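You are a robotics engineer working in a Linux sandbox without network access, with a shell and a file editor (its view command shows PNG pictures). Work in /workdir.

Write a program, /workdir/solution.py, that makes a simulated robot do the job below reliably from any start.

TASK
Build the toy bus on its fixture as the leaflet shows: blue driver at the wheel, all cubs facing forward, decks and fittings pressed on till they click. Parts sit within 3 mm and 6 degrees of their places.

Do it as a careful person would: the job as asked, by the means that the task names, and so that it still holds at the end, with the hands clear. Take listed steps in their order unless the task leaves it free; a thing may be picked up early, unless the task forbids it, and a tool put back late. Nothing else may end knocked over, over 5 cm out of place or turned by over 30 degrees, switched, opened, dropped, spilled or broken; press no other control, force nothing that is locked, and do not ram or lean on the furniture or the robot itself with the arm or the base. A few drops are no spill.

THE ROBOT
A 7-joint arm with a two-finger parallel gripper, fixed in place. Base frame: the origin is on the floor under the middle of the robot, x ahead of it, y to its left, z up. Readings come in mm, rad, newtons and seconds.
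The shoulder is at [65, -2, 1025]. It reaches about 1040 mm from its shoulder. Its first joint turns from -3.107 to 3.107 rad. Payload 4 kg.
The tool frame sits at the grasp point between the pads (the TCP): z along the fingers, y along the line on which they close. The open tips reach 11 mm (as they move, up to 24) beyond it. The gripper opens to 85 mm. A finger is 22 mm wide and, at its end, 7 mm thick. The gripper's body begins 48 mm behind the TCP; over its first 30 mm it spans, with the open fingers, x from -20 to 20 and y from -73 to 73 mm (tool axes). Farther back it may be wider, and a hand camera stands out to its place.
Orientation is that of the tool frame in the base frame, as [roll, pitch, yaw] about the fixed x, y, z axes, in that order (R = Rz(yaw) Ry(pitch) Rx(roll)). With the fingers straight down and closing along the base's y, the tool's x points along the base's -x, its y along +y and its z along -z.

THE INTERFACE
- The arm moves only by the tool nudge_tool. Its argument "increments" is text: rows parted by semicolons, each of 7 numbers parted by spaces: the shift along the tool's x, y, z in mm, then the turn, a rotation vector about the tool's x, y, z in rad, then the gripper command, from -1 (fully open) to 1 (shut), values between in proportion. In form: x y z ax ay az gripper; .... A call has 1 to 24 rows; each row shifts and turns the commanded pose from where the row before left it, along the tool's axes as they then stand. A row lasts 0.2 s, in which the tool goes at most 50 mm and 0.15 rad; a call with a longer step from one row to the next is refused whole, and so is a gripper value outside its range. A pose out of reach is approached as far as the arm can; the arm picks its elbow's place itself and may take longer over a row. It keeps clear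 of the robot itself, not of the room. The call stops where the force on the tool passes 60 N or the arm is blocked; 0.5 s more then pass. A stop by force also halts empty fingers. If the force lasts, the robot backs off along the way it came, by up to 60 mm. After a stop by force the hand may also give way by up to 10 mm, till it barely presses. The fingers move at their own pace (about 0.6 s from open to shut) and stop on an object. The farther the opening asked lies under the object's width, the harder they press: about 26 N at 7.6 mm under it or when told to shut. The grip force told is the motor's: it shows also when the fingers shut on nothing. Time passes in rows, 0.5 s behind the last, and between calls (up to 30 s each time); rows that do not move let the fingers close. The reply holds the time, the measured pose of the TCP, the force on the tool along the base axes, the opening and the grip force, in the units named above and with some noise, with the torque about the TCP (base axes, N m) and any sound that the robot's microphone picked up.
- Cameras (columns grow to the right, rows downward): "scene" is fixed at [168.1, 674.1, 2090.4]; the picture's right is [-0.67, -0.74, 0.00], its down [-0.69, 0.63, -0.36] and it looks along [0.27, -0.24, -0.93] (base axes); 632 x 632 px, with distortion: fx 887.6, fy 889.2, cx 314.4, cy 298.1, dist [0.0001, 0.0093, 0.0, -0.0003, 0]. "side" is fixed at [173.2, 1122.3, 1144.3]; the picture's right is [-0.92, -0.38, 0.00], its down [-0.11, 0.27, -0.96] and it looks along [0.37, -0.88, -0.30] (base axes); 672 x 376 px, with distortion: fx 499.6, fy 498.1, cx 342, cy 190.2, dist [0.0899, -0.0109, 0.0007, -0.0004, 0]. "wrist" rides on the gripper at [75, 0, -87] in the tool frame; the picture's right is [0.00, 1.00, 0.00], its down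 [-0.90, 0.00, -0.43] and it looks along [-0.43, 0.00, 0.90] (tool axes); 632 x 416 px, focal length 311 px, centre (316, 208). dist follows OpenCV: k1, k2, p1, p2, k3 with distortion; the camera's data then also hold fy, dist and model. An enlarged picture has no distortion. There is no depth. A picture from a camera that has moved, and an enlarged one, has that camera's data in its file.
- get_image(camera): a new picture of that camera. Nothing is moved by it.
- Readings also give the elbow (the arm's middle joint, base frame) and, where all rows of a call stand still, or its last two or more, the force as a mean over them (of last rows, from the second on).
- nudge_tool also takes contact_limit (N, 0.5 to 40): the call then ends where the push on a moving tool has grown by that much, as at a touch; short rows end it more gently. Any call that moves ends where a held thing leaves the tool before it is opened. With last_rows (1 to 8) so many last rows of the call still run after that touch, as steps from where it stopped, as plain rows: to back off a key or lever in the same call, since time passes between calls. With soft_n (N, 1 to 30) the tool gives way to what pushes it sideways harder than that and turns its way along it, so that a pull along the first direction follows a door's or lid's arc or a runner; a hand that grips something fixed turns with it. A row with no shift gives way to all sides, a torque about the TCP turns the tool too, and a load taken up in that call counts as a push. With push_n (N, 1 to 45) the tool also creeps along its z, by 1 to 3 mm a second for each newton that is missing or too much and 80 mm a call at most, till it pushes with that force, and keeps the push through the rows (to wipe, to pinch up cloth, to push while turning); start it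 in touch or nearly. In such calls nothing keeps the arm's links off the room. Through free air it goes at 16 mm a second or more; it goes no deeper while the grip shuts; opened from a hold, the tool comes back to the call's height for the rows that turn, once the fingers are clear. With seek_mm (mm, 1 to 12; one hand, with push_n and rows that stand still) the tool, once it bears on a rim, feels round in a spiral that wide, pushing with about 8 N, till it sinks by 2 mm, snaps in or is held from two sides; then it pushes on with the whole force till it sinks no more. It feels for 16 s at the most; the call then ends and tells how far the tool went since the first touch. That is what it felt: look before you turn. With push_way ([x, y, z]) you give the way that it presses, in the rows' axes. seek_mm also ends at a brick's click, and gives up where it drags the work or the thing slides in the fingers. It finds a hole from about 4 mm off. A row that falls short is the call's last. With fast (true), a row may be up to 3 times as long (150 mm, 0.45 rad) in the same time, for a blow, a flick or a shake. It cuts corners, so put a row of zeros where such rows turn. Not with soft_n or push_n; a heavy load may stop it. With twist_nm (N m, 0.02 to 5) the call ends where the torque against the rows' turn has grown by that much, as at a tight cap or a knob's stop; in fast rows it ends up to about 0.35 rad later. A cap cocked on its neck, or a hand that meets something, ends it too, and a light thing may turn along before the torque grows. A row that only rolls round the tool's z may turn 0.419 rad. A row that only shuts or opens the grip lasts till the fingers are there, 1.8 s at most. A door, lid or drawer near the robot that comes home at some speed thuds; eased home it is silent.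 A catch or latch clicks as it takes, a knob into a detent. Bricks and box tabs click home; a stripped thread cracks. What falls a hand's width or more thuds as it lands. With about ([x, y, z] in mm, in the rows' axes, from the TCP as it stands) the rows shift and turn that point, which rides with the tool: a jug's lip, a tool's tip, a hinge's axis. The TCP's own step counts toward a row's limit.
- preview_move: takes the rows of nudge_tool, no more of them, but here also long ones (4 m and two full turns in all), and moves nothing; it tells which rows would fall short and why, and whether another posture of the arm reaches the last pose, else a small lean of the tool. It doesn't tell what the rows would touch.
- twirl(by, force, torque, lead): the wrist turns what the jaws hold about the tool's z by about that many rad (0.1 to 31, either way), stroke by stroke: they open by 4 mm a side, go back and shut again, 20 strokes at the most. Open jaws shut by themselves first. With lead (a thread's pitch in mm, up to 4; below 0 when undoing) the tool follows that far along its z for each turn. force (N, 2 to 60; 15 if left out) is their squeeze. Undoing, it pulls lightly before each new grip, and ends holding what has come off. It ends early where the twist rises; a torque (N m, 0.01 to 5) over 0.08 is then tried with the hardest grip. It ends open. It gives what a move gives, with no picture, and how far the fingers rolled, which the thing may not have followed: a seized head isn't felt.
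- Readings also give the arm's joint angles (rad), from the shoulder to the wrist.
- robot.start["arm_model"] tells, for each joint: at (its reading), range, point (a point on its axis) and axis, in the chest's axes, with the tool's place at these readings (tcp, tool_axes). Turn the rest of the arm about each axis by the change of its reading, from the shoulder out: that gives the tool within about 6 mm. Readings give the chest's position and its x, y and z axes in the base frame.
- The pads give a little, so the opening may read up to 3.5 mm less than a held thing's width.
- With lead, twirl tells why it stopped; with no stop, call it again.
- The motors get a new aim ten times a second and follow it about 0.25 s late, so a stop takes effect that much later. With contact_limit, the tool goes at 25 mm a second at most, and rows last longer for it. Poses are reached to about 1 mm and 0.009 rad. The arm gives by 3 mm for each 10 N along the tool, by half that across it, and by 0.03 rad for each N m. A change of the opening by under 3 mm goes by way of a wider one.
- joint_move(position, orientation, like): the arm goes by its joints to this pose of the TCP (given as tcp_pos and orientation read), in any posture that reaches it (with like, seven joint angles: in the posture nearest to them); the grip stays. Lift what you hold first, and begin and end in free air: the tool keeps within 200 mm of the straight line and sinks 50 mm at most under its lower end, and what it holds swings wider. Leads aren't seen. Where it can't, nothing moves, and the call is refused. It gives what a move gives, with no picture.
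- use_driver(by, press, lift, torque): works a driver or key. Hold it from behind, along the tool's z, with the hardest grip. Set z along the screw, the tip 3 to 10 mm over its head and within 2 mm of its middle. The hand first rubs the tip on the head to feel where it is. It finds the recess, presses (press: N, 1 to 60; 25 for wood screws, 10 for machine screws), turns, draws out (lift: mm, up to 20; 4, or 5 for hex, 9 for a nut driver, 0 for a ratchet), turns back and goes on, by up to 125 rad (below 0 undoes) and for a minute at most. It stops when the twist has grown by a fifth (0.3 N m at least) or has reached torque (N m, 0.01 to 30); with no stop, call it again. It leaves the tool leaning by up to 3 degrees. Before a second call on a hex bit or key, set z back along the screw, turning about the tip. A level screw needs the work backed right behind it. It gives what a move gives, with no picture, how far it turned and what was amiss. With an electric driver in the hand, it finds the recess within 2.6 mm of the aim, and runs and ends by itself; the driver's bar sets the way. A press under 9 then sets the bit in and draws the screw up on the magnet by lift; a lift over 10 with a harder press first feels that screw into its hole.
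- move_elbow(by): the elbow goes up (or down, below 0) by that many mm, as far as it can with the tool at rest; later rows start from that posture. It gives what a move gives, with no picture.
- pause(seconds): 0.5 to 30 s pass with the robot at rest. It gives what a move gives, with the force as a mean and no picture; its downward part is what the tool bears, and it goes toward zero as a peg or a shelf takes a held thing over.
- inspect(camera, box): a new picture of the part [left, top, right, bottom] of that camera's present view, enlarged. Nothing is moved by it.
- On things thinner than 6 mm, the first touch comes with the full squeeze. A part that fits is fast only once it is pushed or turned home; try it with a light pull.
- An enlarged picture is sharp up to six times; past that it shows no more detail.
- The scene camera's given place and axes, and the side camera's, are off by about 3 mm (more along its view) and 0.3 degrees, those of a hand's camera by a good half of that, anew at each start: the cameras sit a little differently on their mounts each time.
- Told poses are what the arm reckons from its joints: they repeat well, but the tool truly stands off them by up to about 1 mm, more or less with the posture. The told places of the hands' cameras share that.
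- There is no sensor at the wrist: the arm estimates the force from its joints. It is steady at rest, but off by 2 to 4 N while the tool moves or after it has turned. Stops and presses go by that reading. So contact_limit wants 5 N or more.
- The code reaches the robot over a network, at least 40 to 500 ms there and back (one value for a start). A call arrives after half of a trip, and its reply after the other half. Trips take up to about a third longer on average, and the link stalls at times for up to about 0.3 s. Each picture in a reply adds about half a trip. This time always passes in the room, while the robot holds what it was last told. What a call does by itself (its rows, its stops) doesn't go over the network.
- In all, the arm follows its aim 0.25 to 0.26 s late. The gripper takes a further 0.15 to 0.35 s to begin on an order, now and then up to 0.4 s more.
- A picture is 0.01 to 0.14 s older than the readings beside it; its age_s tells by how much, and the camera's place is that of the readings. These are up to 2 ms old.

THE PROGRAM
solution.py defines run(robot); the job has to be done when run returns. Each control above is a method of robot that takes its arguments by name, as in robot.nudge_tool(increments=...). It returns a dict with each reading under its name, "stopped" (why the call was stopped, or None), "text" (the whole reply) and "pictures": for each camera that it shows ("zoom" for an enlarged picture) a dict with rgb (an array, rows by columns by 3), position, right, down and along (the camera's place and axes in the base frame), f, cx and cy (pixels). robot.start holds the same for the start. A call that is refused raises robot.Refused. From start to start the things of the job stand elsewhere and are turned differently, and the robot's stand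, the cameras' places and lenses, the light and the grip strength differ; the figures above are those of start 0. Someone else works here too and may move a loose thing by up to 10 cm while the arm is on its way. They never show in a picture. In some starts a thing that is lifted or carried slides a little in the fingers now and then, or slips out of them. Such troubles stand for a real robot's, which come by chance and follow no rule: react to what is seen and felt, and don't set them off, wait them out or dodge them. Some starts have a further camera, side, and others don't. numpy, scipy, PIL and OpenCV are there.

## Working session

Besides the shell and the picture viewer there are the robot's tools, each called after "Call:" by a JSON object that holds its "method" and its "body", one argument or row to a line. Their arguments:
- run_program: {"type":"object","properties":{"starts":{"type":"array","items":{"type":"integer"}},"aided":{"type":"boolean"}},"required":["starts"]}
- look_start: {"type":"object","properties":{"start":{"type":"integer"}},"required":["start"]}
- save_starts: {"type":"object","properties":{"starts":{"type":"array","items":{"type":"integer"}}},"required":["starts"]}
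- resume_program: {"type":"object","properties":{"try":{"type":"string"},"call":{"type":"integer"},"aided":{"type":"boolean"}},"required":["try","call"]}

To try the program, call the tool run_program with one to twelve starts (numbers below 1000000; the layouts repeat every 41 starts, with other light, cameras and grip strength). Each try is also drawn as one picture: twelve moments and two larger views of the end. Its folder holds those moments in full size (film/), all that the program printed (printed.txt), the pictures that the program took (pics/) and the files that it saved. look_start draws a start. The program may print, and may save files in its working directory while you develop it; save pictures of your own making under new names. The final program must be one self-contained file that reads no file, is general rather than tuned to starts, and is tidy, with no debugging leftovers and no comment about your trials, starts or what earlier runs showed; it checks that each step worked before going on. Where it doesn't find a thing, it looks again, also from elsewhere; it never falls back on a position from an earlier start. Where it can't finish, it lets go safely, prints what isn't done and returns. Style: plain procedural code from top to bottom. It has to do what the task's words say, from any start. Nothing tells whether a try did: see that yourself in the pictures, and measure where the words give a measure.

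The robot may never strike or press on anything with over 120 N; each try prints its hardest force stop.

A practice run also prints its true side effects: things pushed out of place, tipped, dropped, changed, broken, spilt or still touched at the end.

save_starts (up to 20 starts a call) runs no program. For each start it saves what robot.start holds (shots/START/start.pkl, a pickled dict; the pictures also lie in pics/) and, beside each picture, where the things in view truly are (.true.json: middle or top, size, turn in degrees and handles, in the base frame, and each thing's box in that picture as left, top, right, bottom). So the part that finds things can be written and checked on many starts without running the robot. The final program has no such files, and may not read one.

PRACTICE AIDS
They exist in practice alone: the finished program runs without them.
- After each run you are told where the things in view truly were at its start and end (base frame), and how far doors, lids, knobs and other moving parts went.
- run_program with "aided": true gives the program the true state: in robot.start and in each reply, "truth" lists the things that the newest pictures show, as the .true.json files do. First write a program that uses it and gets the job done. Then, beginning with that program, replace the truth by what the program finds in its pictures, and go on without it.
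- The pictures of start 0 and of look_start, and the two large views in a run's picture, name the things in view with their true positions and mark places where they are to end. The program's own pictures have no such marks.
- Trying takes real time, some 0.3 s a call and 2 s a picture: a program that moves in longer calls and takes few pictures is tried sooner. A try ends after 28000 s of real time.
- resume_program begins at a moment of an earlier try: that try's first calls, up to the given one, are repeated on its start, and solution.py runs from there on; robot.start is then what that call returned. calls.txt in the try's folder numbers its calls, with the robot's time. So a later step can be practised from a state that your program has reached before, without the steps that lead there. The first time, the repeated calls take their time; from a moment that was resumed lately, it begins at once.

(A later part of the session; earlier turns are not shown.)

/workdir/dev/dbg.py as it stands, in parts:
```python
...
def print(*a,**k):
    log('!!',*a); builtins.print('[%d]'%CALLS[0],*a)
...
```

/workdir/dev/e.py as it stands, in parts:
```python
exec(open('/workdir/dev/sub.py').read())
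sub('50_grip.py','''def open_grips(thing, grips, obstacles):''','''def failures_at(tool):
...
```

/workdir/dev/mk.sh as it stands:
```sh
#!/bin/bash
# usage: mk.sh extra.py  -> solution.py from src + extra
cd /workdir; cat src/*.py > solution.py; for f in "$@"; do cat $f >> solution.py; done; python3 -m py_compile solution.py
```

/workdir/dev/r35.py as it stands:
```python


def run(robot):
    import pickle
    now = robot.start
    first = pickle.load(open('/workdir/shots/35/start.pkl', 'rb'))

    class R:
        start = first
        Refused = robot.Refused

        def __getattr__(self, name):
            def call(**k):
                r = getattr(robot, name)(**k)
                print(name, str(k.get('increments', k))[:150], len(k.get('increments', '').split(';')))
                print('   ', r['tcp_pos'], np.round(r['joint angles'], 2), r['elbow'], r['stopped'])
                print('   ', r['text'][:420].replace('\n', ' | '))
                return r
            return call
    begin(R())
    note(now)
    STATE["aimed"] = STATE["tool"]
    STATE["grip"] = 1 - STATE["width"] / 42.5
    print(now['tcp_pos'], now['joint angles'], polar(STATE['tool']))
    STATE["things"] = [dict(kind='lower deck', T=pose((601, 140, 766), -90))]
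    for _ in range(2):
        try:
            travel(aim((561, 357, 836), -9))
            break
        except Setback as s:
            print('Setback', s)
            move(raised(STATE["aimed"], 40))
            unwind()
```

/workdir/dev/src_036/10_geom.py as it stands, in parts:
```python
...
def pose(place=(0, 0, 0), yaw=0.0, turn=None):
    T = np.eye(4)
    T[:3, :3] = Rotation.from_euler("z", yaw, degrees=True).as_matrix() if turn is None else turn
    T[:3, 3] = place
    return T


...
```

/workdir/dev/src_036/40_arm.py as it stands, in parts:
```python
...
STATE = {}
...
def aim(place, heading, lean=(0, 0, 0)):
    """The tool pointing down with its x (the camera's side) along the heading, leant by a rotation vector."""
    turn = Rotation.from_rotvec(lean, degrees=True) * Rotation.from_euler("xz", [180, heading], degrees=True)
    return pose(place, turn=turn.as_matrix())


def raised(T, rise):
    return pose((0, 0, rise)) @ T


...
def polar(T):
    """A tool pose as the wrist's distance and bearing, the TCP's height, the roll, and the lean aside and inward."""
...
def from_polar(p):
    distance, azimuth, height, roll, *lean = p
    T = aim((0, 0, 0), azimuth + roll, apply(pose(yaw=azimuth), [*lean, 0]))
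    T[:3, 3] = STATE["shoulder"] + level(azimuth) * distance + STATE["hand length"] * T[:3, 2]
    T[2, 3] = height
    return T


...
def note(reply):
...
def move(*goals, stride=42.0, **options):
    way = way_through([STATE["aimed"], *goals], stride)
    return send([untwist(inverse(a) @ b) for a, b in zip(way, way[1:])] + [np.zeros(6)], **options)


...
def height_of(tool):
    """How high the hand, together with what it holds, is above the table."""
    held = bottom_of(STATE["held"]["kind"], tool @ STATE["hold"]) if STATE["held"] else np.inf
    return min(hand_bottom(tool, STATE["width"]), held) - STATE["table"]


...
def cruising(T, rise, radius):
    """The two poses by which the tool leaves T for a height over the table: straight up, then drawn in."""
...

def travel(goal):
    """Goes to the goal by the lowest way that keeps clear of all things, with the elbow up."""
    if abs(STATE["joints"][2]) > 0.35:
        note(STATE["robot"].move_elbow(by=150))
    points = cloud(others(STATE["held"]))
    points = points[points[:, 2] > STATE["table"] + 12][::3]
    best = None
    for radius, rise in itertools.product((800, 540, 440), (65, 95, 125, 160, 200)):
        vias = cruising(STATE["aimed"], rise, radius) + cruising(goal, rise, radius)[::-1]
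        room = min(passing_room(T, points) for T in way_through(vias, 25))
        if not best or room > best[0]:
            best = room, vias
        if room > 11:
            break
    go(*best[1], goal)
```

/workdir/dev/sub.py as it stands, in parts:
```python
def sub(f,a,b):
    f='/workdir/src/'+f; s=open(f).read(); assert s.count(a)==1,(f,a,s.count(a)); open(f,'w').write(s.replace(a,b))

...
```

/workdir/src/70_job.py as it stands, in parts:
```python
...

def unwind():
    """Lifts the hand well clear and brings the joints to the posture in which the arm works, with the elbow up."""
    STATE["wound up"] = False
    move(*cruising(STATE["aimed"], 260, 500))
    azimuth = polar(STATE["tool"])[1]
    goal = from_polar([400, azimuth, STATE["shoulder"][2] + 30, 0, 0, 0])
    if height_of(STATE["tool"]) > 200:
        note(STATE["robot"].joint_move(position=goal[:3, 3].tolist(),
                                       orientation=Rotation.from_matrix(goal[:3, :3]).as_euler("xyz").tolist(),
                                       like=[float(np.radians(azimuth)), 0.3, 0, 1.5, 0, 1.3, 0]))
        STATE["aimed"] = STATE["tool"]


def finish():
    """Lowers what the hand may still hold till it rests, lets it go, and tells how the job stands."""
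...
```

Call:
{"method": "resume_program", "body": {
  "try": "036_start35",
  "call": 403
}}

```text
start 35: the program ran to its end; ended at 892 s after 3 calls; force stops 0; side effects: none; picture: runs/038_start35/film.png
truly, at the start (base frame, mm): bus chassis middle [430.0, 433.0, 750.0], turned -144.0 degrees; ballast weight middle [506.0, 168.0, 746.0], turned 155.0 degrees; wheel set middle [515.0, -64.0, 763.0], turned -90.0 degrees; wheel set middle [515.0, -126.0, 763.0], turned -90.0 degrees; windscreen middle [737.0, 435.0, 755.0], turned -51.0 degrees; blue driver cub middle [668.0, 198.0, 761.0], turned -5.0 degrees; green passenger cub middle [712.0, 170.0, 761.0], turned 9.0 degrees; green passenger cub middle [731.0, 30.0, 761.0], turned -114.0 degrees; orange passenger cub middle [698.0, -18.0, 761.0], turned -159.0 degrees; orange passenger cub middle [634.0, -3.0, 761.0], turned -23.0 degrees; orange passenger cub middle [618.0, -140.0, 761.0], turned -149.0 degrees; lower deck middle [583.0, 430.0, 759.0], turned 72.0 degrees; steering wheel middle [446.0, 309.0, 748.0], turned 127.0 degrees; deck pillar middle [631.0, -198.0, 765.0], turned 92.0 degrees; deck pillar middle [680.0, -109.0, 765.0], turned 121.0 degrees; deck pillar middle [734.0, -95.0, 765.0], turned 144.0 degrees
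truly, at the end (base frame, mm): bus chassis middle [600.0, 140.0, 766.0], turned -90.0 degrees; ballast weight middle [601.0, 141.0, 770.0], turned -90.0 degrees; wheel set middle [601.0, 192.0, 771.0], turned 90.0 degrees; wheel set middle [601.0, 88.0, 771.0], turned 91.0 degrees; windscreen middle [737.0, 435.0, 755.0], turned -51.0 degrees; blue driver cub middle [561.0, 357.0, 750.0], turned -80.0 degrees; green passenger cub middle [600.0, 192.0, 803.0], turned 1.0 degrees; green passenger cub middle [601.0, 157.0, 803.0], turned 1.0 degrees; orange passenger cub middle [698.0, -18.0, 761.0], turned -159.0 degrees; orange passenger cub middle [634.0, -3.0, 761.0], turned -23.0 degrees; orange passenger cub middle [618.0, -140.0, 761.0], turned -149.0 degrees; lower deck middle [600.0, 140.0, 783.0], turned -90.0 degrees; steering wheel middle [601.0, 99.0, 802.0], turned 30.0 degrees; deck pillar middle [631.0, -198.0, 765.0], turned 92.0 degrees; deck pillar middle [680.0, -109.0, 765.0], turned 121.0 degrees; deck pillar middle [734.0, -95.0, 765.0], turned 144.0 degrees
[290.7, -333.7, 1034.2] [-1.777, 0.534, -1.281, 1.585, -2.625, -1.41, 2.635] [ 4.00258055e+02 -5.50765555e+01  1.03420000e+03  3.01881498e-01
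  9.18547011e-02 -1.14109227e-01]
move_elbow {'by': 150} 1
    [290.6, -333.8, 1033.9] [-1.45  0.32 -0.65  1.59 -2.94 -1.3   2.96] [68.2, -127.0, 1426.1] None
    time_s: 886.0 | tcp_pos: [290.6, -333.8, 1033.9] | orientation: [3.141, 0.0, -0.956] | force: [0.8, 0.4, -0.6] | torque: [-0.02, 0.03, -0.08] | gripper_width: 60.4 | gripper_force: 0.0 | joint angles: [-1.452, 0.316, -0.653, 1.592, -2.944, -1.3, 2.955] | elbow: [68.2, -127.0, 1426.1] | out of reach, approached as far as the arm can: row 1 | chest position: [-0.1, -0.0, 1024.7] | chest axes: [[1.0, 0.0, 0.0], [0.0, 1.0, 0.0], [0.0, 0.0, 1.
nudge_tool 8.22876 -27.02643 8.31786 0.00006 -0.00019 -0.03329 -0.42118; 7.30154 -27.87942 8.31626 0.00005 -0.00018 -0.03329 -0.42118; 6.32716 -28.70002 8.31459  24
    [561.9, 357.0, 835.3] [ 0.28  1.07 -0.84  1.08 -2.39 -1.29  1.94] [414.0, 96.0, 1231.2] None
    time_s: 891.5 | tcp_pos: [561.9, 357.0, 835.3] | orientation: [3.136, 0.005, -0.164] | force: [1.1, 0.6, -0.2] | torque: [-0.08, 0.22, -0.1] | gripper_width: 60.4 | gripper_force: 0.0 | joint angles: [0.284, 1.07, -0.841, 1.077, -2.393, -1.286, 1.939] | elbow: [414.0, 96.0, 1231.2] | joints allow a turn about the tool's z of: [5.236, -1.222] | chest position: [-0.1, -0.0, 1024.7] | chest axes: [[1.0, 0.0001, 0.0], [-0.0001, 1.0, 0.0], [0.
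nudge_tool 0.00000 0.00000 0.00000 0.00000 0.00000 0.00000 -0.42118 1
    [562.0, 356.7, 836.0] [ 0.28  1.07 -0.84  1.08 -2.39 -1.28  1.94] [414.0, 94.1, 1232.1] None
    time_s: 892.3 | tcp_pos: [562.0, 356.7, 836.0] | orientation: [3.14, 0.005, -0.162] | force: [0.9, 0.8, -0.2] | mean force: [1.19, 0.47, -0.19] | torque: [-0.08, 0.16, -0.15] | gripper_width: 60.4 | gripper_force: 0.0 | joint angles: [0.279, 1.068, -0.845, 1.082, -2.393, -1.281, 1.939] | elbow: [414.0, 94.1, 1232.1] | joints allow a turn about the tool's z of: [5.236, -1.222] | chest position: [-0.1, -0.0, 1024.7] | chest axes: [[1.0, 0.0,
```

```bash
cd /workdir && diff -r dev/src_036 src; sed -i 's/travel(aim((561, 357, 836), -9))/travel(aim((561, 357, 836), -9)); travel(aim((561, 357, 836), 171))/; s/range(2):/range(4):/; s/\[:420\]/[200:520]/' dev/r35.py && dev/mk.sh dev/r35.py
```

```text
diff -r dev/src_036/60_handle.py src/60_handle.py
45a46,52
> def best_lengthwise(thing, T, views):
>     """The best fit among the pose's shifts along the thing's length, either way round: a deck's seats look alike."""
>     guesses = [turned(SHAPES[thing["kind"]], T, yaw) @ pose((x, 0, 0)) for yaw in (0, 180) for x in range(-72, 73, 6)]
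>     fits = [fit(thing, views, (4, 2, 3, 0, 0, 1), (3, 3, 3, 3, 3, 3), T[:3, :3], guess) for guess in guesses]
>     return ranked(thing, fits, views)[0]
> 
> 
47c54
<     """Measures a loose thing and its neighbours with the hand camera."""
---
>     """Measures a loose thing and its neighbours with the hand camera; found off the aim, it wants another look."""
54a62,63
>         if kind in DECKS:
>             T, agreement = ranked(thing, [(T, agreement), best_lengthwise(thing, T, views)], views)[0]
61c70
<     thing.update(T=T, measured=True)
---
>     thing.update(T=T, measured=np.linalg.norm(apply(T, shape["middle"]) - middle_of(thing)) < 20)
diff -r dev/src_036/70_job.py src/70_job.py
121c121
<     """Empties the hand: what it still holds is parked on the table, or else put back."""
---
>     """Empties the hand: what it still holds is parked on the table, or else put back; it is then sought afresh."""
126c126
<         STATE.update(held=None, things=others(thing), stale=True, unchecked=True)
---
>         STATE.update(held=None, unchecked=True)
127a128
>     STATE.update(things=others(thing), stale=True)
```

Call:
{"method": "resume_program", "body": {
  "try": "036_start35",
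  "call": 403
}}

```text
start 35: the program ran to its end; ended at 964 s after 50 calls; force stops 0; side effects: none; picture: runs/039_start35/film.png
truly, at the start (base frame, mm): bus chassis middle [430.0, 433.0, 750.0], turned -144.0 degrees; ballast weight middle [506.0, 168.0, 746.0], turned 155.0 degrees; wheel set middle [515.0, -64.0, 763.0], turned -90.0 degrees; wheel set middle [515.0, -126.0, 763.0], turned -90.0 degrees; windscreen middle [737.0, 435.0, 755.0], turned -51.0 degrees; blue driver cub middle [668.0, 198.0, 761.0], turned -5.0 degrees; green passenger cub middle [712.0, 170.0, 761.0], turned 9.0 degrees; green passenger cub middle [731.0, 30.0, 761.0], turned -114.0 degrees; orange passenger cub middle [698.0, -18.0, 761.0], turned -159.0 degrees; orange passenger cub middle [634.0, -3.0, 761.0], turned -23.0 degrees; orange passenger cub middle [618.0, -140.0, 761.0], turned -149.0 degrees; lower deck middle [583.0, 430.0, 759.0], turned 72.0 degrees; steering wheel middle [446.0, 309.0, 748.0], turned 127.0 degrees; deck pillar middle [631.0, -198.0, 765.0], turned 92.0 degrees; deck pillar middle [680.0, -109.0, 765.0], turned 121.0 degrees; deck pillar middle [734.0, -95.0, 765.0], turned 144.0 degrees
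truly, at the end (base frame, mm): bus chassis middle [600.0, 140.0, 766.0], turned -90.0 degrees; wheel set middle [601.0, 192.0, 771.0], turned 90.0 degrees; wheel set middle [601.0, 88.0, 771.0], turned 91.0 degrees; windscreen middle [737.0, 435.0, 755.0], turned -51.0 degrees; blue driver cub middle [561.0, 357.0, 750.0], turned -80.0 degrees; green passenger cub middle [600.0, 192.0, 803.0], turned 1.0 degrees; green passenger cub middle [601.0, 157.0, 803.0], turned 1.0 degrees; orange passenger cub middle [698.0, -18.0, 761.0], turned -159.0 degrees; orange passenger cub middle [634.0, -3.0, 761.0], turned -23.0 degrees; orange passenger cub middle [618.0, -140.0, 761.0], turned -149.0 degrees; lower deck middle [600.0, 140.0, 783.0], turned -90.0 degrees; steering wheel middle [601.0, 99.0, 802.0], turned 30.0 degrees; deck pillar middle [631.0, -198.0, 765.0], turned 92.0 degrees; deck pillar middle [680.0, -109.0, 765.0], turned 121.0 degrees; deck pillar middle [734.0, -95.0, 765.0], turned 144.0 degrees; deck pillar middle [579.0, -210.0, 765.0], turned 20.0 degrees
78, 3.061] | elbow: [473.9, 59.9, 1073.1] | out of reach, approached as far as the arm can: row 1 (row 1: joint 7 at its end (1 is at the shoulder); short by 1.0 mm and 0.122 rad) | joints allow a turn about the tool's z of: [6.109, 0.0] | chest position: [-0.1, -0.0, 1024.7] | chest axes: [[1.0, 0.0,
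pause {'seconds': 0.6} 1
    [560.4, 354.7, 835.2] [ 0.18  1.47 -1.76  1.11 -1.57 -1.78  3.06] [474.0, 60.0, 1071.9] None
    1 | joint angles: [0.175, 1.473, -1.759, 1.107, -1.571, -1.78, 3.061] | elbow: [474.0, 60.0, 1071.9] | chest position: [-0.1, -0.0, 1024.7] | chest axes: [[1.0, 0.0, 0.0], [0.0, 1.0, 0.0], [0.0, 0.0, 1.0]]
Setback the arm didn't get to its goal
nudge_tool 0.12000 0.14371 -39.99956 -0.00000 -0.00000 -0.00000 -0.42118; 0.00000 0.00000 0.00000 0.00000 0.00000 0.00000 -0.42118 2
    [560.8, 353.6, 848.6] [ 0.18  1.46 -1.78  1.09 -1.57 -1.81  3.06] [472.9, 61.1, 1077.0] None
     -1.784, 1.094, -1.567, -1.806, 3.06] | elbow: [472.9, 61.1, 1077.0] | out of reach, approached as far as the arm can: row 1 (row 1: joint 7 at its end (1 is at the shoulder); short by 27.0 mm and 0.0 rad) | joints allow a turn about the tool's z of: [6.109, 0.0] | chest position: [-0.1, -0.0, 1024.7] | chest axes: [[1.0, 0.0, 0
pause {'seconds': 0.6} 1
    [560.9, 353.5, 848.6] [ 0.18  1.46 -1.78  1.09 -1.57 -1.81  3.06] [472.9, 61.1, 1077.0] None
    .1 | joint angles: [0.18, 1.461, -1.784, 1.094, -1.567, -1.806, 3.06] | elbow: [472.9, 61.1, 1077.0] | chest position: [-0.1, -0.0, 1024.7] | chest axes: [[1.0, 0.0, 0.0], [0.0, 1.0, 0.0], [0.0, 0.0, 1.0]]
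nudge_tool 0.10226 0.12247 -34.08795 -0.00000 0.00000 -0.00000 -0.42118; 0.10226 0.12247 -34.08795 0.00000 0.00000 0.00000 -0.42118; 0.10226 0.12247 -34.08795 0. 9
    [560.5, 351.6, 860.4] [ 0.18  1.44 -1.79  1.09 -1.58 -1.82  3.05] [471.9, 60.9, 1085.8] None
     -1.787, 1.086, -1.583, -1.82, 3.054] | elbow: [471.9, 60.9, 1085.8] | out of reach, approached as far as the arm can: row 1 (row 1: joint 7 at its end (1 is at the shoulder); short by 22.0 mm and 0.0 rad) | joints allow a turn about the tool's z of: [6.109, 0.0] | chest position: [-0.1, -0.0, 1024.7] | chest axes: [[1.0, 0.0, 0
pause {'seconds': 0.6} 1
    [560.5, 352.0, 860.7] [ 0.18  1.44 -1.79  1.08 -1.58 -1.82  3.06] [472.0, 62.0, 1086.0] None
     0.1 | joint angles: [0.18, 1.44, -1.787, 1.084, -1.583, -1.82, 3.056] | elbow: [472.0, 62.0, 1086.0] | chest position: [-0.1, -0.0, 1024.7] | chest axes: [[1.0, 0.0, 0.0], [0.0, 1.0, 0.0], [0.0, 0.0, 1.0]]
```

```bash
cd /workdir; grep -v "^    [^[]" runs/039_start35/printed.txt | cut -c1-130 | head -120
```

```text
[290.7, -333.7, 1034.2] [-1.777, 0.534, -1.281, 1.585, -2.625, -1.41, 2.635] [ 4.00258055e+02 -5.50765555e+01  1.03420000e+03  3.0
  9.18547011e-02 -1.14109227e-01]
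move_elbow {'by': 150} 1
    [290.6, -333.8, 1033.9] [-1.45  0.32 -0.65  1.59 -2.94 -1.3   2.96] [68.2, -127.0, 1426.1] None
nudge_tool 8.22876 -27.02643 8.31786 0.00006 -0.00019 -0.03329 -0.42118; 7.30154 -27.87942 8.31626 0.00005 -0.00018 -0.03329 -0.42
    [561.9, 357.0, 835.3] [ 0.28  1.07 -0.84  1.08 -2.39 -1.29  1.94] [414.0, 96.0, 1231.2] None
nudge_tool 0.00000 0.00000 0.00000 0.00000 0.00000 0.00000 -0.42118 1
    [562.0, 356.7, 836.0] [ 0.28  1.07 -0.84  1.08 -2.39 -1.28  1.94] [414.0, 94.1, 1232.1] None
move_elbow {'by': 150} 1
    [562.1, 356.5, 836.3] [ 0.53  0.93 -0.2   1.1  -2.97 -1.13  2.26] [353.1, 163.9, 1278.0] None
nudge_tool -0.01703 -0.00030 -0.00521 0.00005 0.00009 -0.12576 -0.42118; -0.01686 -0.00243 -0.00521 0.00004 0.00010 -0.12576 -0.42
    [562.3, 355.5, 835.6] [ 0.19  1.52 -1.85  1.09 -1.49 -1.84  3.06] [475.1, 66.0, 1053.8] None
pause {'seconds': 0.6} 1
    [562.0, 355.7, 835.9] [ 0.19  1.52 -1.85  1.09 -1.49 -1.84  3.06] [475.1, 66.9, 1055.0] None
nudge_tool 0.01692 -0.00180 -0.00525 -0.00006 -0.00008 -0.12576 -0.42118; 0.00000 0.00000 0.00000 0.00000 0.00000 0.00000 -0.42118
    [562.0, 355.7, 835.8] [ 0.19  1.52 -1.85  1.09 -1.49 -1.84  3.06] [475.1, 66.9, 1054.1] None
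pause {'seconds': 0.6} 1
    [562.0, 355.7, 835.8] [ 0.19  1.52 -1.85  1.09 -1.49 -1.84  3.06] [475.1, 66.9, 1054.1] None
nudge_tool 0.06023 -0.10059 -0.01368 -0.00024 -0.00030 -0.12782 -0.42118; 0.07256 -0.09208 -0.01373 -0.00020 -0.00033 -0.12782 -0.
    [562.0, 355.7, 835.8] [ 0.19  1.52 -1.85  1.09 -1.49 -1.84  3.06] [475.1, 66.9, 1054.1] None
pause {'seconds': 0.6} 1
    [562.0, 355.7, 835.8] [ 0.19  1.52 -1.85  1.09 -1.49 -1.84  3.06] [475.1, 66.9, 1054.1] None
Setback the arm didn't get to its goal
nudge_tool 0.16000 -0.14370 -39.99942 -0.00000 -0.00000 -0.00000 -0.42118; 0.00000 0.00000 0.00000 0.00000 0.00000 0.00000 -0.4211
    [562.3, 355.0, 849.4] [ 0.2   1.51 -1.88  1.08 -1.48 -1.87  3.06] [474.0, 68.9, 1058.0] None
pause {'seconds': 0.6} 1
    [562.4, 354.7, 849.5] [ 0.2   1.51 -1.88  1.08 -1.48 -1.87  3.06] [474.0, 68.9, 1058.0] None
nudge_tool 0.13564 -0.12183 -33.91002 -0.00000 -0.00000 -0.00000 -0.42118; 0.13564 -0.12183 -33.91002 0.00000 0.00000 0.00000 -0.4
    [562.8, 353.5, 861.0] [ 0.2   1.48 -1.89  1.06 -1.49 -1.88  3.06] [473.0, 70.1, 1066.8] None
pause {'seconds': 0.6} 1
    [562.8, 353.6, 861.0] [ 0.2   1.48 -1.89  1.06 -1.49 -1.88  3.06] [473.0, 70.1, 1066.8] None
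move_elbow {'by': 150} 1
    [562.9, 353.6, 861.2] [ 0.19  1.45 -1.82  1.06 -1.56 -1.84  3.06] [472.0, 65.0, 1081.0] None
nudge_tool 0.21849 -0.25899 2.27434 -0.00034 -0.00026 0.12201 -0.42118; 0.18575 -0.28461 2.27419 -0.00037 -0.00021 0.12201 -0.4211
    [561.0, 356.8, 836.1] [ 0.17  1.43 -1.67  1.09 -1.66 -1.72  1.71] [470.9, 59.1, 1092.1] None
move_elbow {'by': 150} 1
    [560.8, 357.0, 836.2] [ 0.29  1.05 -0.81  1.09 -2.42 -1.26  1.96] [409.9, 97.0, 1238.1] None
nudge_tool -0.00032 -0.00206 0.00104 -0.00002 -0.00000 -0.13088 -0.42118; -0.00005 -0.00208 0.00104 -0.00002 -0.00000 -0.13088 -0.
    [559.1, 356.3, 835.5] [ 0.19  1.51 -1.83  1.1  -1.51 -1.83  3.07] [475.2, 66.0, 1057.8] None
pause {'seconds': 0.6} 1
    [559.2, 356.3, 835.8] [ 0.19  1.51 -1.83  1.1  -1.51 -1.83  3.07] [475.2, 66.0, 1057.8] None
nudge_tool 0.00000 0.00000 0.00000 0.00000 0.00000 0.00000 -0.42118 1
    [559.2, 356.3, 835.7] [ 0.19  1.51 -1.83  1.1  -1.51 -1.83  3.07] [475.2, 66.0, 1057.8] None
nudge_tool 0.09172 0.10307 -0.01585 0.00004 -0.00014 -0.12639 -0.42118; 0.07799 0.11382 -0.01586 0.00006 -0.00013 -0.12639 -0.4211
    [559.2, 356.3, 835.7] [ 0.19  1.51 -1.83  1.1  -1.51 -1.83  3.07] [475.2, 66.0, 1057.8] None
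pause {'seconds': 0.6} 1
    [559.2, 356.3, 835.7] [ 0.19  1.51 -1.83  1.1  -1.51 -1.83  3.07] [475.2, 66.0, 1057.8] None
Setback the arm didn't get to its goal
nudge_tool 0.08000 0.01629 -39.99992 -0.00000 0.00000 -0.00000 -0.42118; 0.00000 0.00000 0.00000 0.00000 0.00000 0.00000 -0.42118 
    [559.3, 354.9, 849.3] [ 0.18  1.46 -1.78  1.09 -1.58 -1.8   3.06] [473.0, 63.0, 1078.9] None
pause {'seconds': 0.6} 1
    [559.1, 355.1, 849.2] [ 0.18  1.46 -1.78  1.09 -1.58 -1.81  3.06] [473.0, 63.0, 1078.9] None
nudge_tool 0.06789 0.02012 -33.94346 -0.00000 -0.00000 -0.00000 -0.42118; 0.06789 0.02012 -33.94346 0.00000 0.00000 0.00000 -0.421
    [559.1, 354.2, 861.1] [ 0.19  1.44 -1.8   1.08 -1.57 -1.83  3.06] [472.1, 65.0, 1083.0] None
pause {'seconds': 0.6} 1
    [559.2, 354.4, 861.4] [ 0.19  1.44 -1.8   1.08 -1.57 -1.83  3.06] [471.9, 64.8, 1083.9] None
move_elbow {'by': 150} 1
    [559.2, 354.3, 861.3] [ 0.19  1.44 -1.8   1.08 -1.57 -1.83  3.06] [471.9, 64.8, 1083.9] None
nudge_tool 0.27496 0.06556 2.30967 0.00003 -0.00018 0.12310 -0.42118; 0.28139 0.03124 2.30962 0.00000 -0.00019 0.12310 -0.42118; 0
    [561.1, 356.4, 836.4] [ 0.18  1.43 -1.68  1.09 -1.64 -1.73  1.71] [472.1, 59.8, 1089.9] None
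move_elbow {'by': 150} 1
    [561.2, 356.5, 836.3] [ 0.28  1.06 -0.83  1.09 -2.4  -1.27  1.94] [411.8, 94.0, 1235.2] None
nudge_tool -0.00201 -0.00601 0.00417 -0.00000 -0.00002 -0.13088 -0.42118; -0.00120 -0.00622 0.00417 -0.00000 -0.00002 -0.13088 -0.
    [561.2, 356.6, 835.6] [ 0.17  1.43 -1.67  1.09 -1.66 -1.72  3.06] [470.9, 59.1, 1091.9] None
pause {'seconds': 0.6} 1
    [561.2, 356.6, 836.0] [ 0.17  1.43 -1.67  1.09 -1.66 -1.72  3.06] [470.9, 59.1, 1091.9] None
nudge_tool 0.00000 0.00000 0.00000 0.00000 0.00000 0.00000 -0.42118 1
    [561.2, 356.6, 835.9] [ 0.17  1.43 -1.67  1.09 -1.66 -1.72  3.06] [470.9, 59.1, 1091.9] None
nudge_tool 0.02132 -0.02378 -0.00171 -0.00010 -0.00015 -0.12782 -0.42118; 0.02418 -0.02087 -0.00171 -0.00008 -0.00016 -0.12782 -0.
    [561.1, 356.9, 836.0] [ 0.19  1.49 -1.8   1.09 -1.54 -1.81  3.06] [474.2, 65.0, 1065.1] None
pause {'seconds': 0.6} 1
    [561.3, 356.7, 836.0] [ 0.19  1.49 -1.8   1.09 -1.54 -1.81  3.06] [474.2, 65.0, 1065.1] None
Setback the arm didn't get to its goal
nudge_tool 0.08000 -0.06371 -39.99987 -0.00000 0.00000 -0.00000 -0.42118; 0.00000 0.00000 0.00000 0.00000 0.00000 0.00000 -0.42118
    [561.4, 354.7, 848.2] [ 0.18  1.46 -1.78  1.08 -1.57 -1.81  3.06] [473.1, 63.0, 1077.1] None
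pause {'seconds': 0.6} 1
    [561.3, 354.9, 848.1] [ 0.18  1.46 -1.78  1.08 -1.57 -1.81  3.06] [473.1, 63.0, 1077.1] None
nudge_tool 0.06834 -0.05442 -34.17096 -0.00000 0.00000 -0.00000 -0.42118; 0.06834 -0.05442 -34.17096 0.00000 0.00000 0.00000 -0.42
    [561.3, 354.2, 860.1] [ 0.19  1.44 -1.78  1.07 -1.58 -1.82  3.06] [472.0, 64.0, 1086.1] None
pause {'seconds': 0.6} 1
    [561.4, 354.0, 860.3] [ 0.18  1.44 -1.78  1.07 -1.58 -1.82  3.06] [472.0, 64.0, 1086.1] None
move_elbow {'by': 150} 1
    [561.4, 354.0, 860.2] [ 0.18  1.44 -1.78  1.07 -1.58 -1.82  3.06] [472.0, 64.0, 1086.1] None
nudge_tool 0.23487 -0.13153 2.20978 -0.00015 -0.00017 0.12219 -0.42118; 0.21743 -0.15970 2.20972 -0.00017 -0.00015 0.12219 -0.4211
    [560.9, 357.0, 836.3] [ 0.18  1.43 -1.68  1.09 -1.65 -1.73  1.71] [472.2, 59.8, 1090.0] None
move_elbow {'by': 150} 1
    [561.1, 357.1, 836.5] [ 0.29  1.06 -0.82  1.09 -2.41 -1.27  1.95] [410.9, 96.9, 1235.8] None
nudge_tool 0.00103 -0.00016 0.00313 -0.00002 -0.00000 -0.13087 -0.42118; 0.00104 -0.00003 0.00313 -0.00002 -0.00000 -0.13087 -0.42
    [560.1, 355.4, 835.7] [ 0.2   1.54 -1.91  1.11 -1.43 -1.88  3.06] [474.9, 70.0, 1041.9] None
pause {'seconds': 0.6} 1
    [560.1, 355.5, 835.9] [ 0.2   1.54 -1.91  1.11 -1.43 -1.88  3.06] [474.9, 70.0, 1041.9] None
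nudge_tool 0.00000 0.00000 0.00000 0.00000 0.00000 0.00000 -0.42118 1
    [560.0, 355.5, 835.9] [ 0.2   1.54 -1.91  1.11 -1.43 -1.88  3.06] [474.9, 70.0, 1041.9] None
nudge_tool 0.12358 0.02406 -0.00669 0.00027 -0.00020 -0.12675 -0.42118; 0.11955 0.03948 -0.00672 0.00029 -0.00016 -0.12675 -0.4211
    [560.4, 354.8, 835.2] [ 0.18  1.47 -1.76  1.11 -1.57 -1.78  3.06] [473.9, 59.9, 1073.1] None
pause {'seconds': 0.6} 1
    [560.4, 354.7, 835.2] [ 0.18  1.47 -1.76  1.11 -1.57 -1.78  3.06] [474.0, 60.0, 1071.9] None
Setback the arm didn't get to its goal
nudge_tool 0.12000 0.14371 -39.99956 -0.00000 -0.00000 -0.00000 -0.42118; 0.00000 0.00000 0.00000 0.00000 0.00000 0.00000 -0.42118
    [560.8, 353.6, 848.6] [ 0.18  1.46 -1.78  1.09 -1.57 -1.81  3.06] [472.9, 61.1, 1077.0] None
pause {'seconds': 0.6} 1
    [560.9, 353.5, 848.6] [ 0.18  1.46 -1.78  1.09 -1.57 -1.81  3.06] [472.9, 61.1, 1077.0] None
nudge_tool 0.10226 0.12247 -34.08795 -0.00000 0.00000 -0.00000 -0.42118; 0.10226 0.12247 -34.08795 0.00000 0.00000 0.00000 -0.4211
    [560.5, 351.6, 860.4] [ 0.18  1.44 -1.79  1.09 -1.58 -1.82  3.05] [471.9, 60.9, 1085.8] None
pause {'seconds': 0.6} 1
    [560.5, 352.0, 860.7] [ 0.18  1.44 -1.79  1.08 -1.58 -1.82  3.06] [472.0, 62.0, 1086.0] None
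```

```bash
cd /workdir && python - <<'E'
exec(open('/workdir/dev/sub.py').read())
old='''def unwind():
    """Lifts the hand well clear and brings the joints to the posture in which the arm works, with the elbow up."""
    STATE["wound up"] = False
    move(*cruising(STATE["aimed"], 260, 500))
    azimuth = polar(STATE["tool"])[1]
    goal = from_polar([400, azimuth, STATE["shoulder"][2] + 30, 0, 0, 0])
    if height_of(STATE["tool"]) > 200:
        note(STATE["robot"].joint_move(position=goal[:3, 3].tolist(),
                                       orientation=Rotation.from_matrix(goal[:3, :3]).as_euler("xyz").tolist(),
                                       like=[float(np.radians(azimuth)), 0.3, 0, 1.5, 0, 1.3, 0]))
        STATE["aimed"] = STATE["tool"]


'''
sub('70_job.py',old,'')
new=old.replace('''    move(*cruising(STATE["aimed"], 260, 500))
''','''    roll = 30 * np.sign(STATE["joints"][6]) * (abs(STATE["joints"][6]) > 2.8)  # Away from the last joint's end.
    move(*cruising(STATE["aimed"] @ pose(yaw=roll), 260, 500))
''')
sub('40_arm.py','''def travel(goal):
    """Goes to the goal by the lowest way that keeps clear of all things, with the elbow up."""
''',new+'''def travel(goal):
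    """Goes to the goal by the lowest way that keeps clear of all things, with the elbow up and the wrist unflipped."""
    if STATE["joints"][5] < 0 and not STATE["held"]:
        unwind()
''')
E
python - <<'E'
s=open('/workdir/dev/r35.py').read()
i=s.index('    for _ in range(4):')
s=s[:i]+'''    STATE["joints"] = [0, 0, 1, 0, 0, 1, 0]
    try:
        travel(aim((561, 357, 836), -9))
        STATE["joints"] = [0, 0, 1, 0, 0, 1, 0]
        travel(aim((561, 357, 836), 171))
    except Setback as s:
        print('Setback', s)
        move(raised(STATE["aimed"], 40))
        unwind()
    travel(aim((561, 357, 836), -9))
    travel(aim((561, 357, 836), 171))
'''
s=s.replace("""                print('   ', r['text'][200:520].replace('\\n', ' | '))\n""","")
s=s.replace("[:150]","[:60]")
open('/workdir/dev/r35.py','w').write(s)
E
dev/mk.sh dev/r35.py
```

```text
(no output)
```

Call:
{"method": "resume_program", "body": {
  "try": "036_start35",
  "call": 403
}}

```text
start 35: the program ran to its end; ended at 928 s after 16 calls; force stops 0; side effects: none; picture: runs/040_start35/film.png
truly, at the start (base frame, mm): bus chassis middle [430.0, 433.0, 750.0], turned -144.0 degrees; ballast weight middle [506.0, 168.0, 746.0], turned 155.0 degrees; wheel set middle [515.0, -64.0, 763.0], turned -90.0 degrees; wheel set middle [515.0, -126.0, 763.0], turned -90.0 degrees; windscreen middle [737.0, 435.0, 755.0], turned -51.0 degrees; blue driver cub middle [668.0, 198.0, 761.0], turned -5.0 degrees; green passenger cub middle [712.0, 170.0, 761.0], turned 9.0 degrees; green passenger cub middle [731.0, 30.0, 761.0], turned -114.0 degrees; orange passenger cub middle [698.0, -18.0, 761.0], turned -159.0 degrees; orange passenger cub middle [634.0, -3.0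, 761.0], turned -23.0 degrees; orange passenger cub middle [618.0, -140.0, 761.0], turned -149.0 degrees; lower deck middle [583.0, 430.0, 759.0], turned 72.0 degrees; steering wheel middle [446.0, 309.0, 748.0], turned 127.0 degrees; deck pillar middle [631.0, -198.0, 765.0], turned 92.0 degrees; deck pillar middle [680.0, -109.0, 765.0], turned 121.0 degrees; deck pillar middle [734.0, -95.0, 765.0], turned 144.0 degrees
truly, at the end (base frame, mm): bus chassis middle [600.0, 140.0, 766.0], turned -90.0 degrees; wheel set middle [601.0, 192.0, 771.0], turned 90.0 degrees; wheel set middle [601.0, 88.0, 771.0], turned 91.0 degrees; windscreen middle [737.0, 435.0, 755.0], turned -51.0 degrees; blue driver cub middle [561.0, 357.0, 750.0], turned -80.0 degrees; green passenger cub middle [600.0, 192.0, 803.0], turned 1.0 degrees; green passenger cub middle [601.0, 157.0, 803.0], turned 1.0 degrees; orange passenger cub middle [698.0, -18.0, 761.0], turned -159.0 degrees; orange passenger cub middle [634.0, -3.0, 761.0], turned -23.0 degrees; orange passenger cub middle [618.0, -140.0, 761.0], turned -149.0 degrees; lower deck middle [600.0, 140.0, 783.0], turned -90.0 degrees; steering wheel middle [601.0, 99.0, 802.0], turned 30.0 degrees; deck pillar middle [631.0, -198.0, 765.0], turned 92.0 degrees; deck pillar middle [680.0, -109.0, 765.0], turned 121.0 degrees; deck pillar middle [734.0, -95.0, 765.0], turned 144.0 degrees; deck pillar middle [579.0, -210.0, 765.0], turned 20.0 degrees
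0.6, -333.9, 1033.8] [-1.45  0.32 -0.65  1.59 -2.94 -1.3   2.95] [68.2, -127.0, 1426.1] None
nudge_tool 8.22876 -27.02643 8.31786 0.00006 -0.00019 -0.03329 -0.42118 24
    [562.1, 357.5, 836.0] [ 0.28  1.07 -0.85  1.08 -2.39 -1.28  1.94] [414.0, 94.0, 1231.2] None
nudge_tool 0.00000 0.00000 0.00000 0.00000 0.00000 0.00000 -0.42118 1
    [561.9, 356.6, 836.2] [ 0.28  1.07 -0.85  1.09 -2.39 -1.28  1.94] [414.0, 93.1, 1232.1] None
move_elbow {'by': 150} 1
    [561.9, 356.8, 836.4] [ 0.53  0.92 -0.19  1.1  -2.98 -1.13  2.27] [352.1, 164.9, 1279.0] None
nudge_tool -0.01780 0.00256 0.00211 -0.00001 0.00007 -0.13093 -0.42118; 24
    [561.9, 356.6, 835.8] [ 0.18  1.44 -1.69  1.08 -1.64 -1.73  3.06] [472.0, 60.0, 1087.0] None
pause {'seconds': 0.6} 1
    [561.9, 356.8, 836.3] [ 0.18  1.44 -1.69  1.08 -1.64 -1.73  3.06] [472.1, 60.1, 1087.9] None
nudge_tool 0.00000 0.00000 0.00000 0.00000 0.00000 0.00000 -0.42118 1
    [561.9, 356.8, 836.2] [ 0.18  1.44 -1.69  1.08 -1.64 -1.73  3.06] [472.1, 60.1, 1087.9] None
nudge_tool -0.01074 -0.06512 0.02005 -0.00046 -0.00017 -0.12818 -0.4211 15
    [561.5, 357.0, 836.0] [ 0.19  1.51 -1.83  1.09 -1.51 -1.83  3.06] [474.0, 67.0, 1057.9] None
pause {'seconds': 0.6} 1
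    [561.8, 356.8, 836.2] [ 0.19  1.5  -1.83  1.09 -1.51 -1.83  3.06] [474.1, 67.0, 1058.8] None
Setback the arm didn't get to its goal
nudge_tool 0.12000 0.06371 -39.99977 -0.00000 0.00000 -0.00000 -0.42118 2
    [562.4, 355.2, 848.1] [ 0.18  1.46 -1.78  1.07 -1.57 -1.81  3.06] [473.1, 64.0, 1076.9] None
pause {'seconds': 0.6} 1
    [562.0, 355.4, 847.8] [ 0.18  1.46 -1.78  1.07 -1.57 -1.81  3.06] [473.1, 64.0, 1076.9] None
nudge_tool 0.06854 -0.22592 -34.26780 -0.00000 -0.00000 0.10472 -0.4211 9
    [465.8, 286.2, 1019.3] [-0.01  0.98 -1.63  1.31 -2.13 -1.76  2.44] [406.8, -16.0, 1263.1] None
joint_move {'position': [385.9842122913233, 227.62751678681417, 1054.7] 1
    [385.9, 227.5, 1054.8] [ 0.52  0.22 -0.11  1.58  0.02  1.34 -0.01] [141.9, 39.9, 1436.0] None
nudge_tool 27.11089 -0.25521 27.45910 -0.00022 -0.00049 0.09714 -0.4211 9
    [560.8, 357.1, 834.8] [ 0.67  0.92  0.12  1.11 -0.1   1.13 -0.71] [325.0, 203.1, 1280.9] None
nudge_tool 0.00220 0.00072 -0.01250 0.00005 0.00006 -0.13088 -0.42118;  24
    [560.4, 356.0, 834.6] [ 0.36  1.   -0.6   1.1   0.54  1.2   2.05] [391.0, 118.1, 1257.0] None
nudge_tool 0.00000 0.00000 0.00000 0.00000 0.00000 0.00000 -0.42118 1
    [560.3, 357.0, 835.4] [ 0.36  1.   -0.6   1.09  0.54  1.2   2.05] [390.9, 118.8, 1256.1] None
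```

```bash
cd /workdir && dev/mk.sh && cp solution.py dev/final_041.py && cp -r src dev/src_041 && awk 'length>120' solution.py | wc -l; python -m pyflakes solution.py 2>&1 | head; grep -n "open(\|pickle\|truth\|/workdir" solution.py; ls runs | sed 's/.*start//' | sort -n | uniq | tr '\n' ' '
```

```text
0
python3.13: No module named pyflakes
0 1 2 3 4 5 6 7 8 9 10 11 12 13 14 15 16 17 18 19 20 21 22 23 24 25 26 27 28 29 30 31 32 33 34 35 36 37 38 39 40 41 42 43 44 45 46 47 48 49 50 51 52 53 54 55 56 57 58 59 60 61 62 63 64 65 66 67 68 69 82 83 84 85 86 87 88 89 90 91 92 93 94 95 96 97 98 99 100 101 102 103 104 105 106 107 108 109 110 123 124 125 126 127 128 129 130 131 132 133 134 135 136 137 138 139 140 141 142 143 144 145 146 147 148 
```

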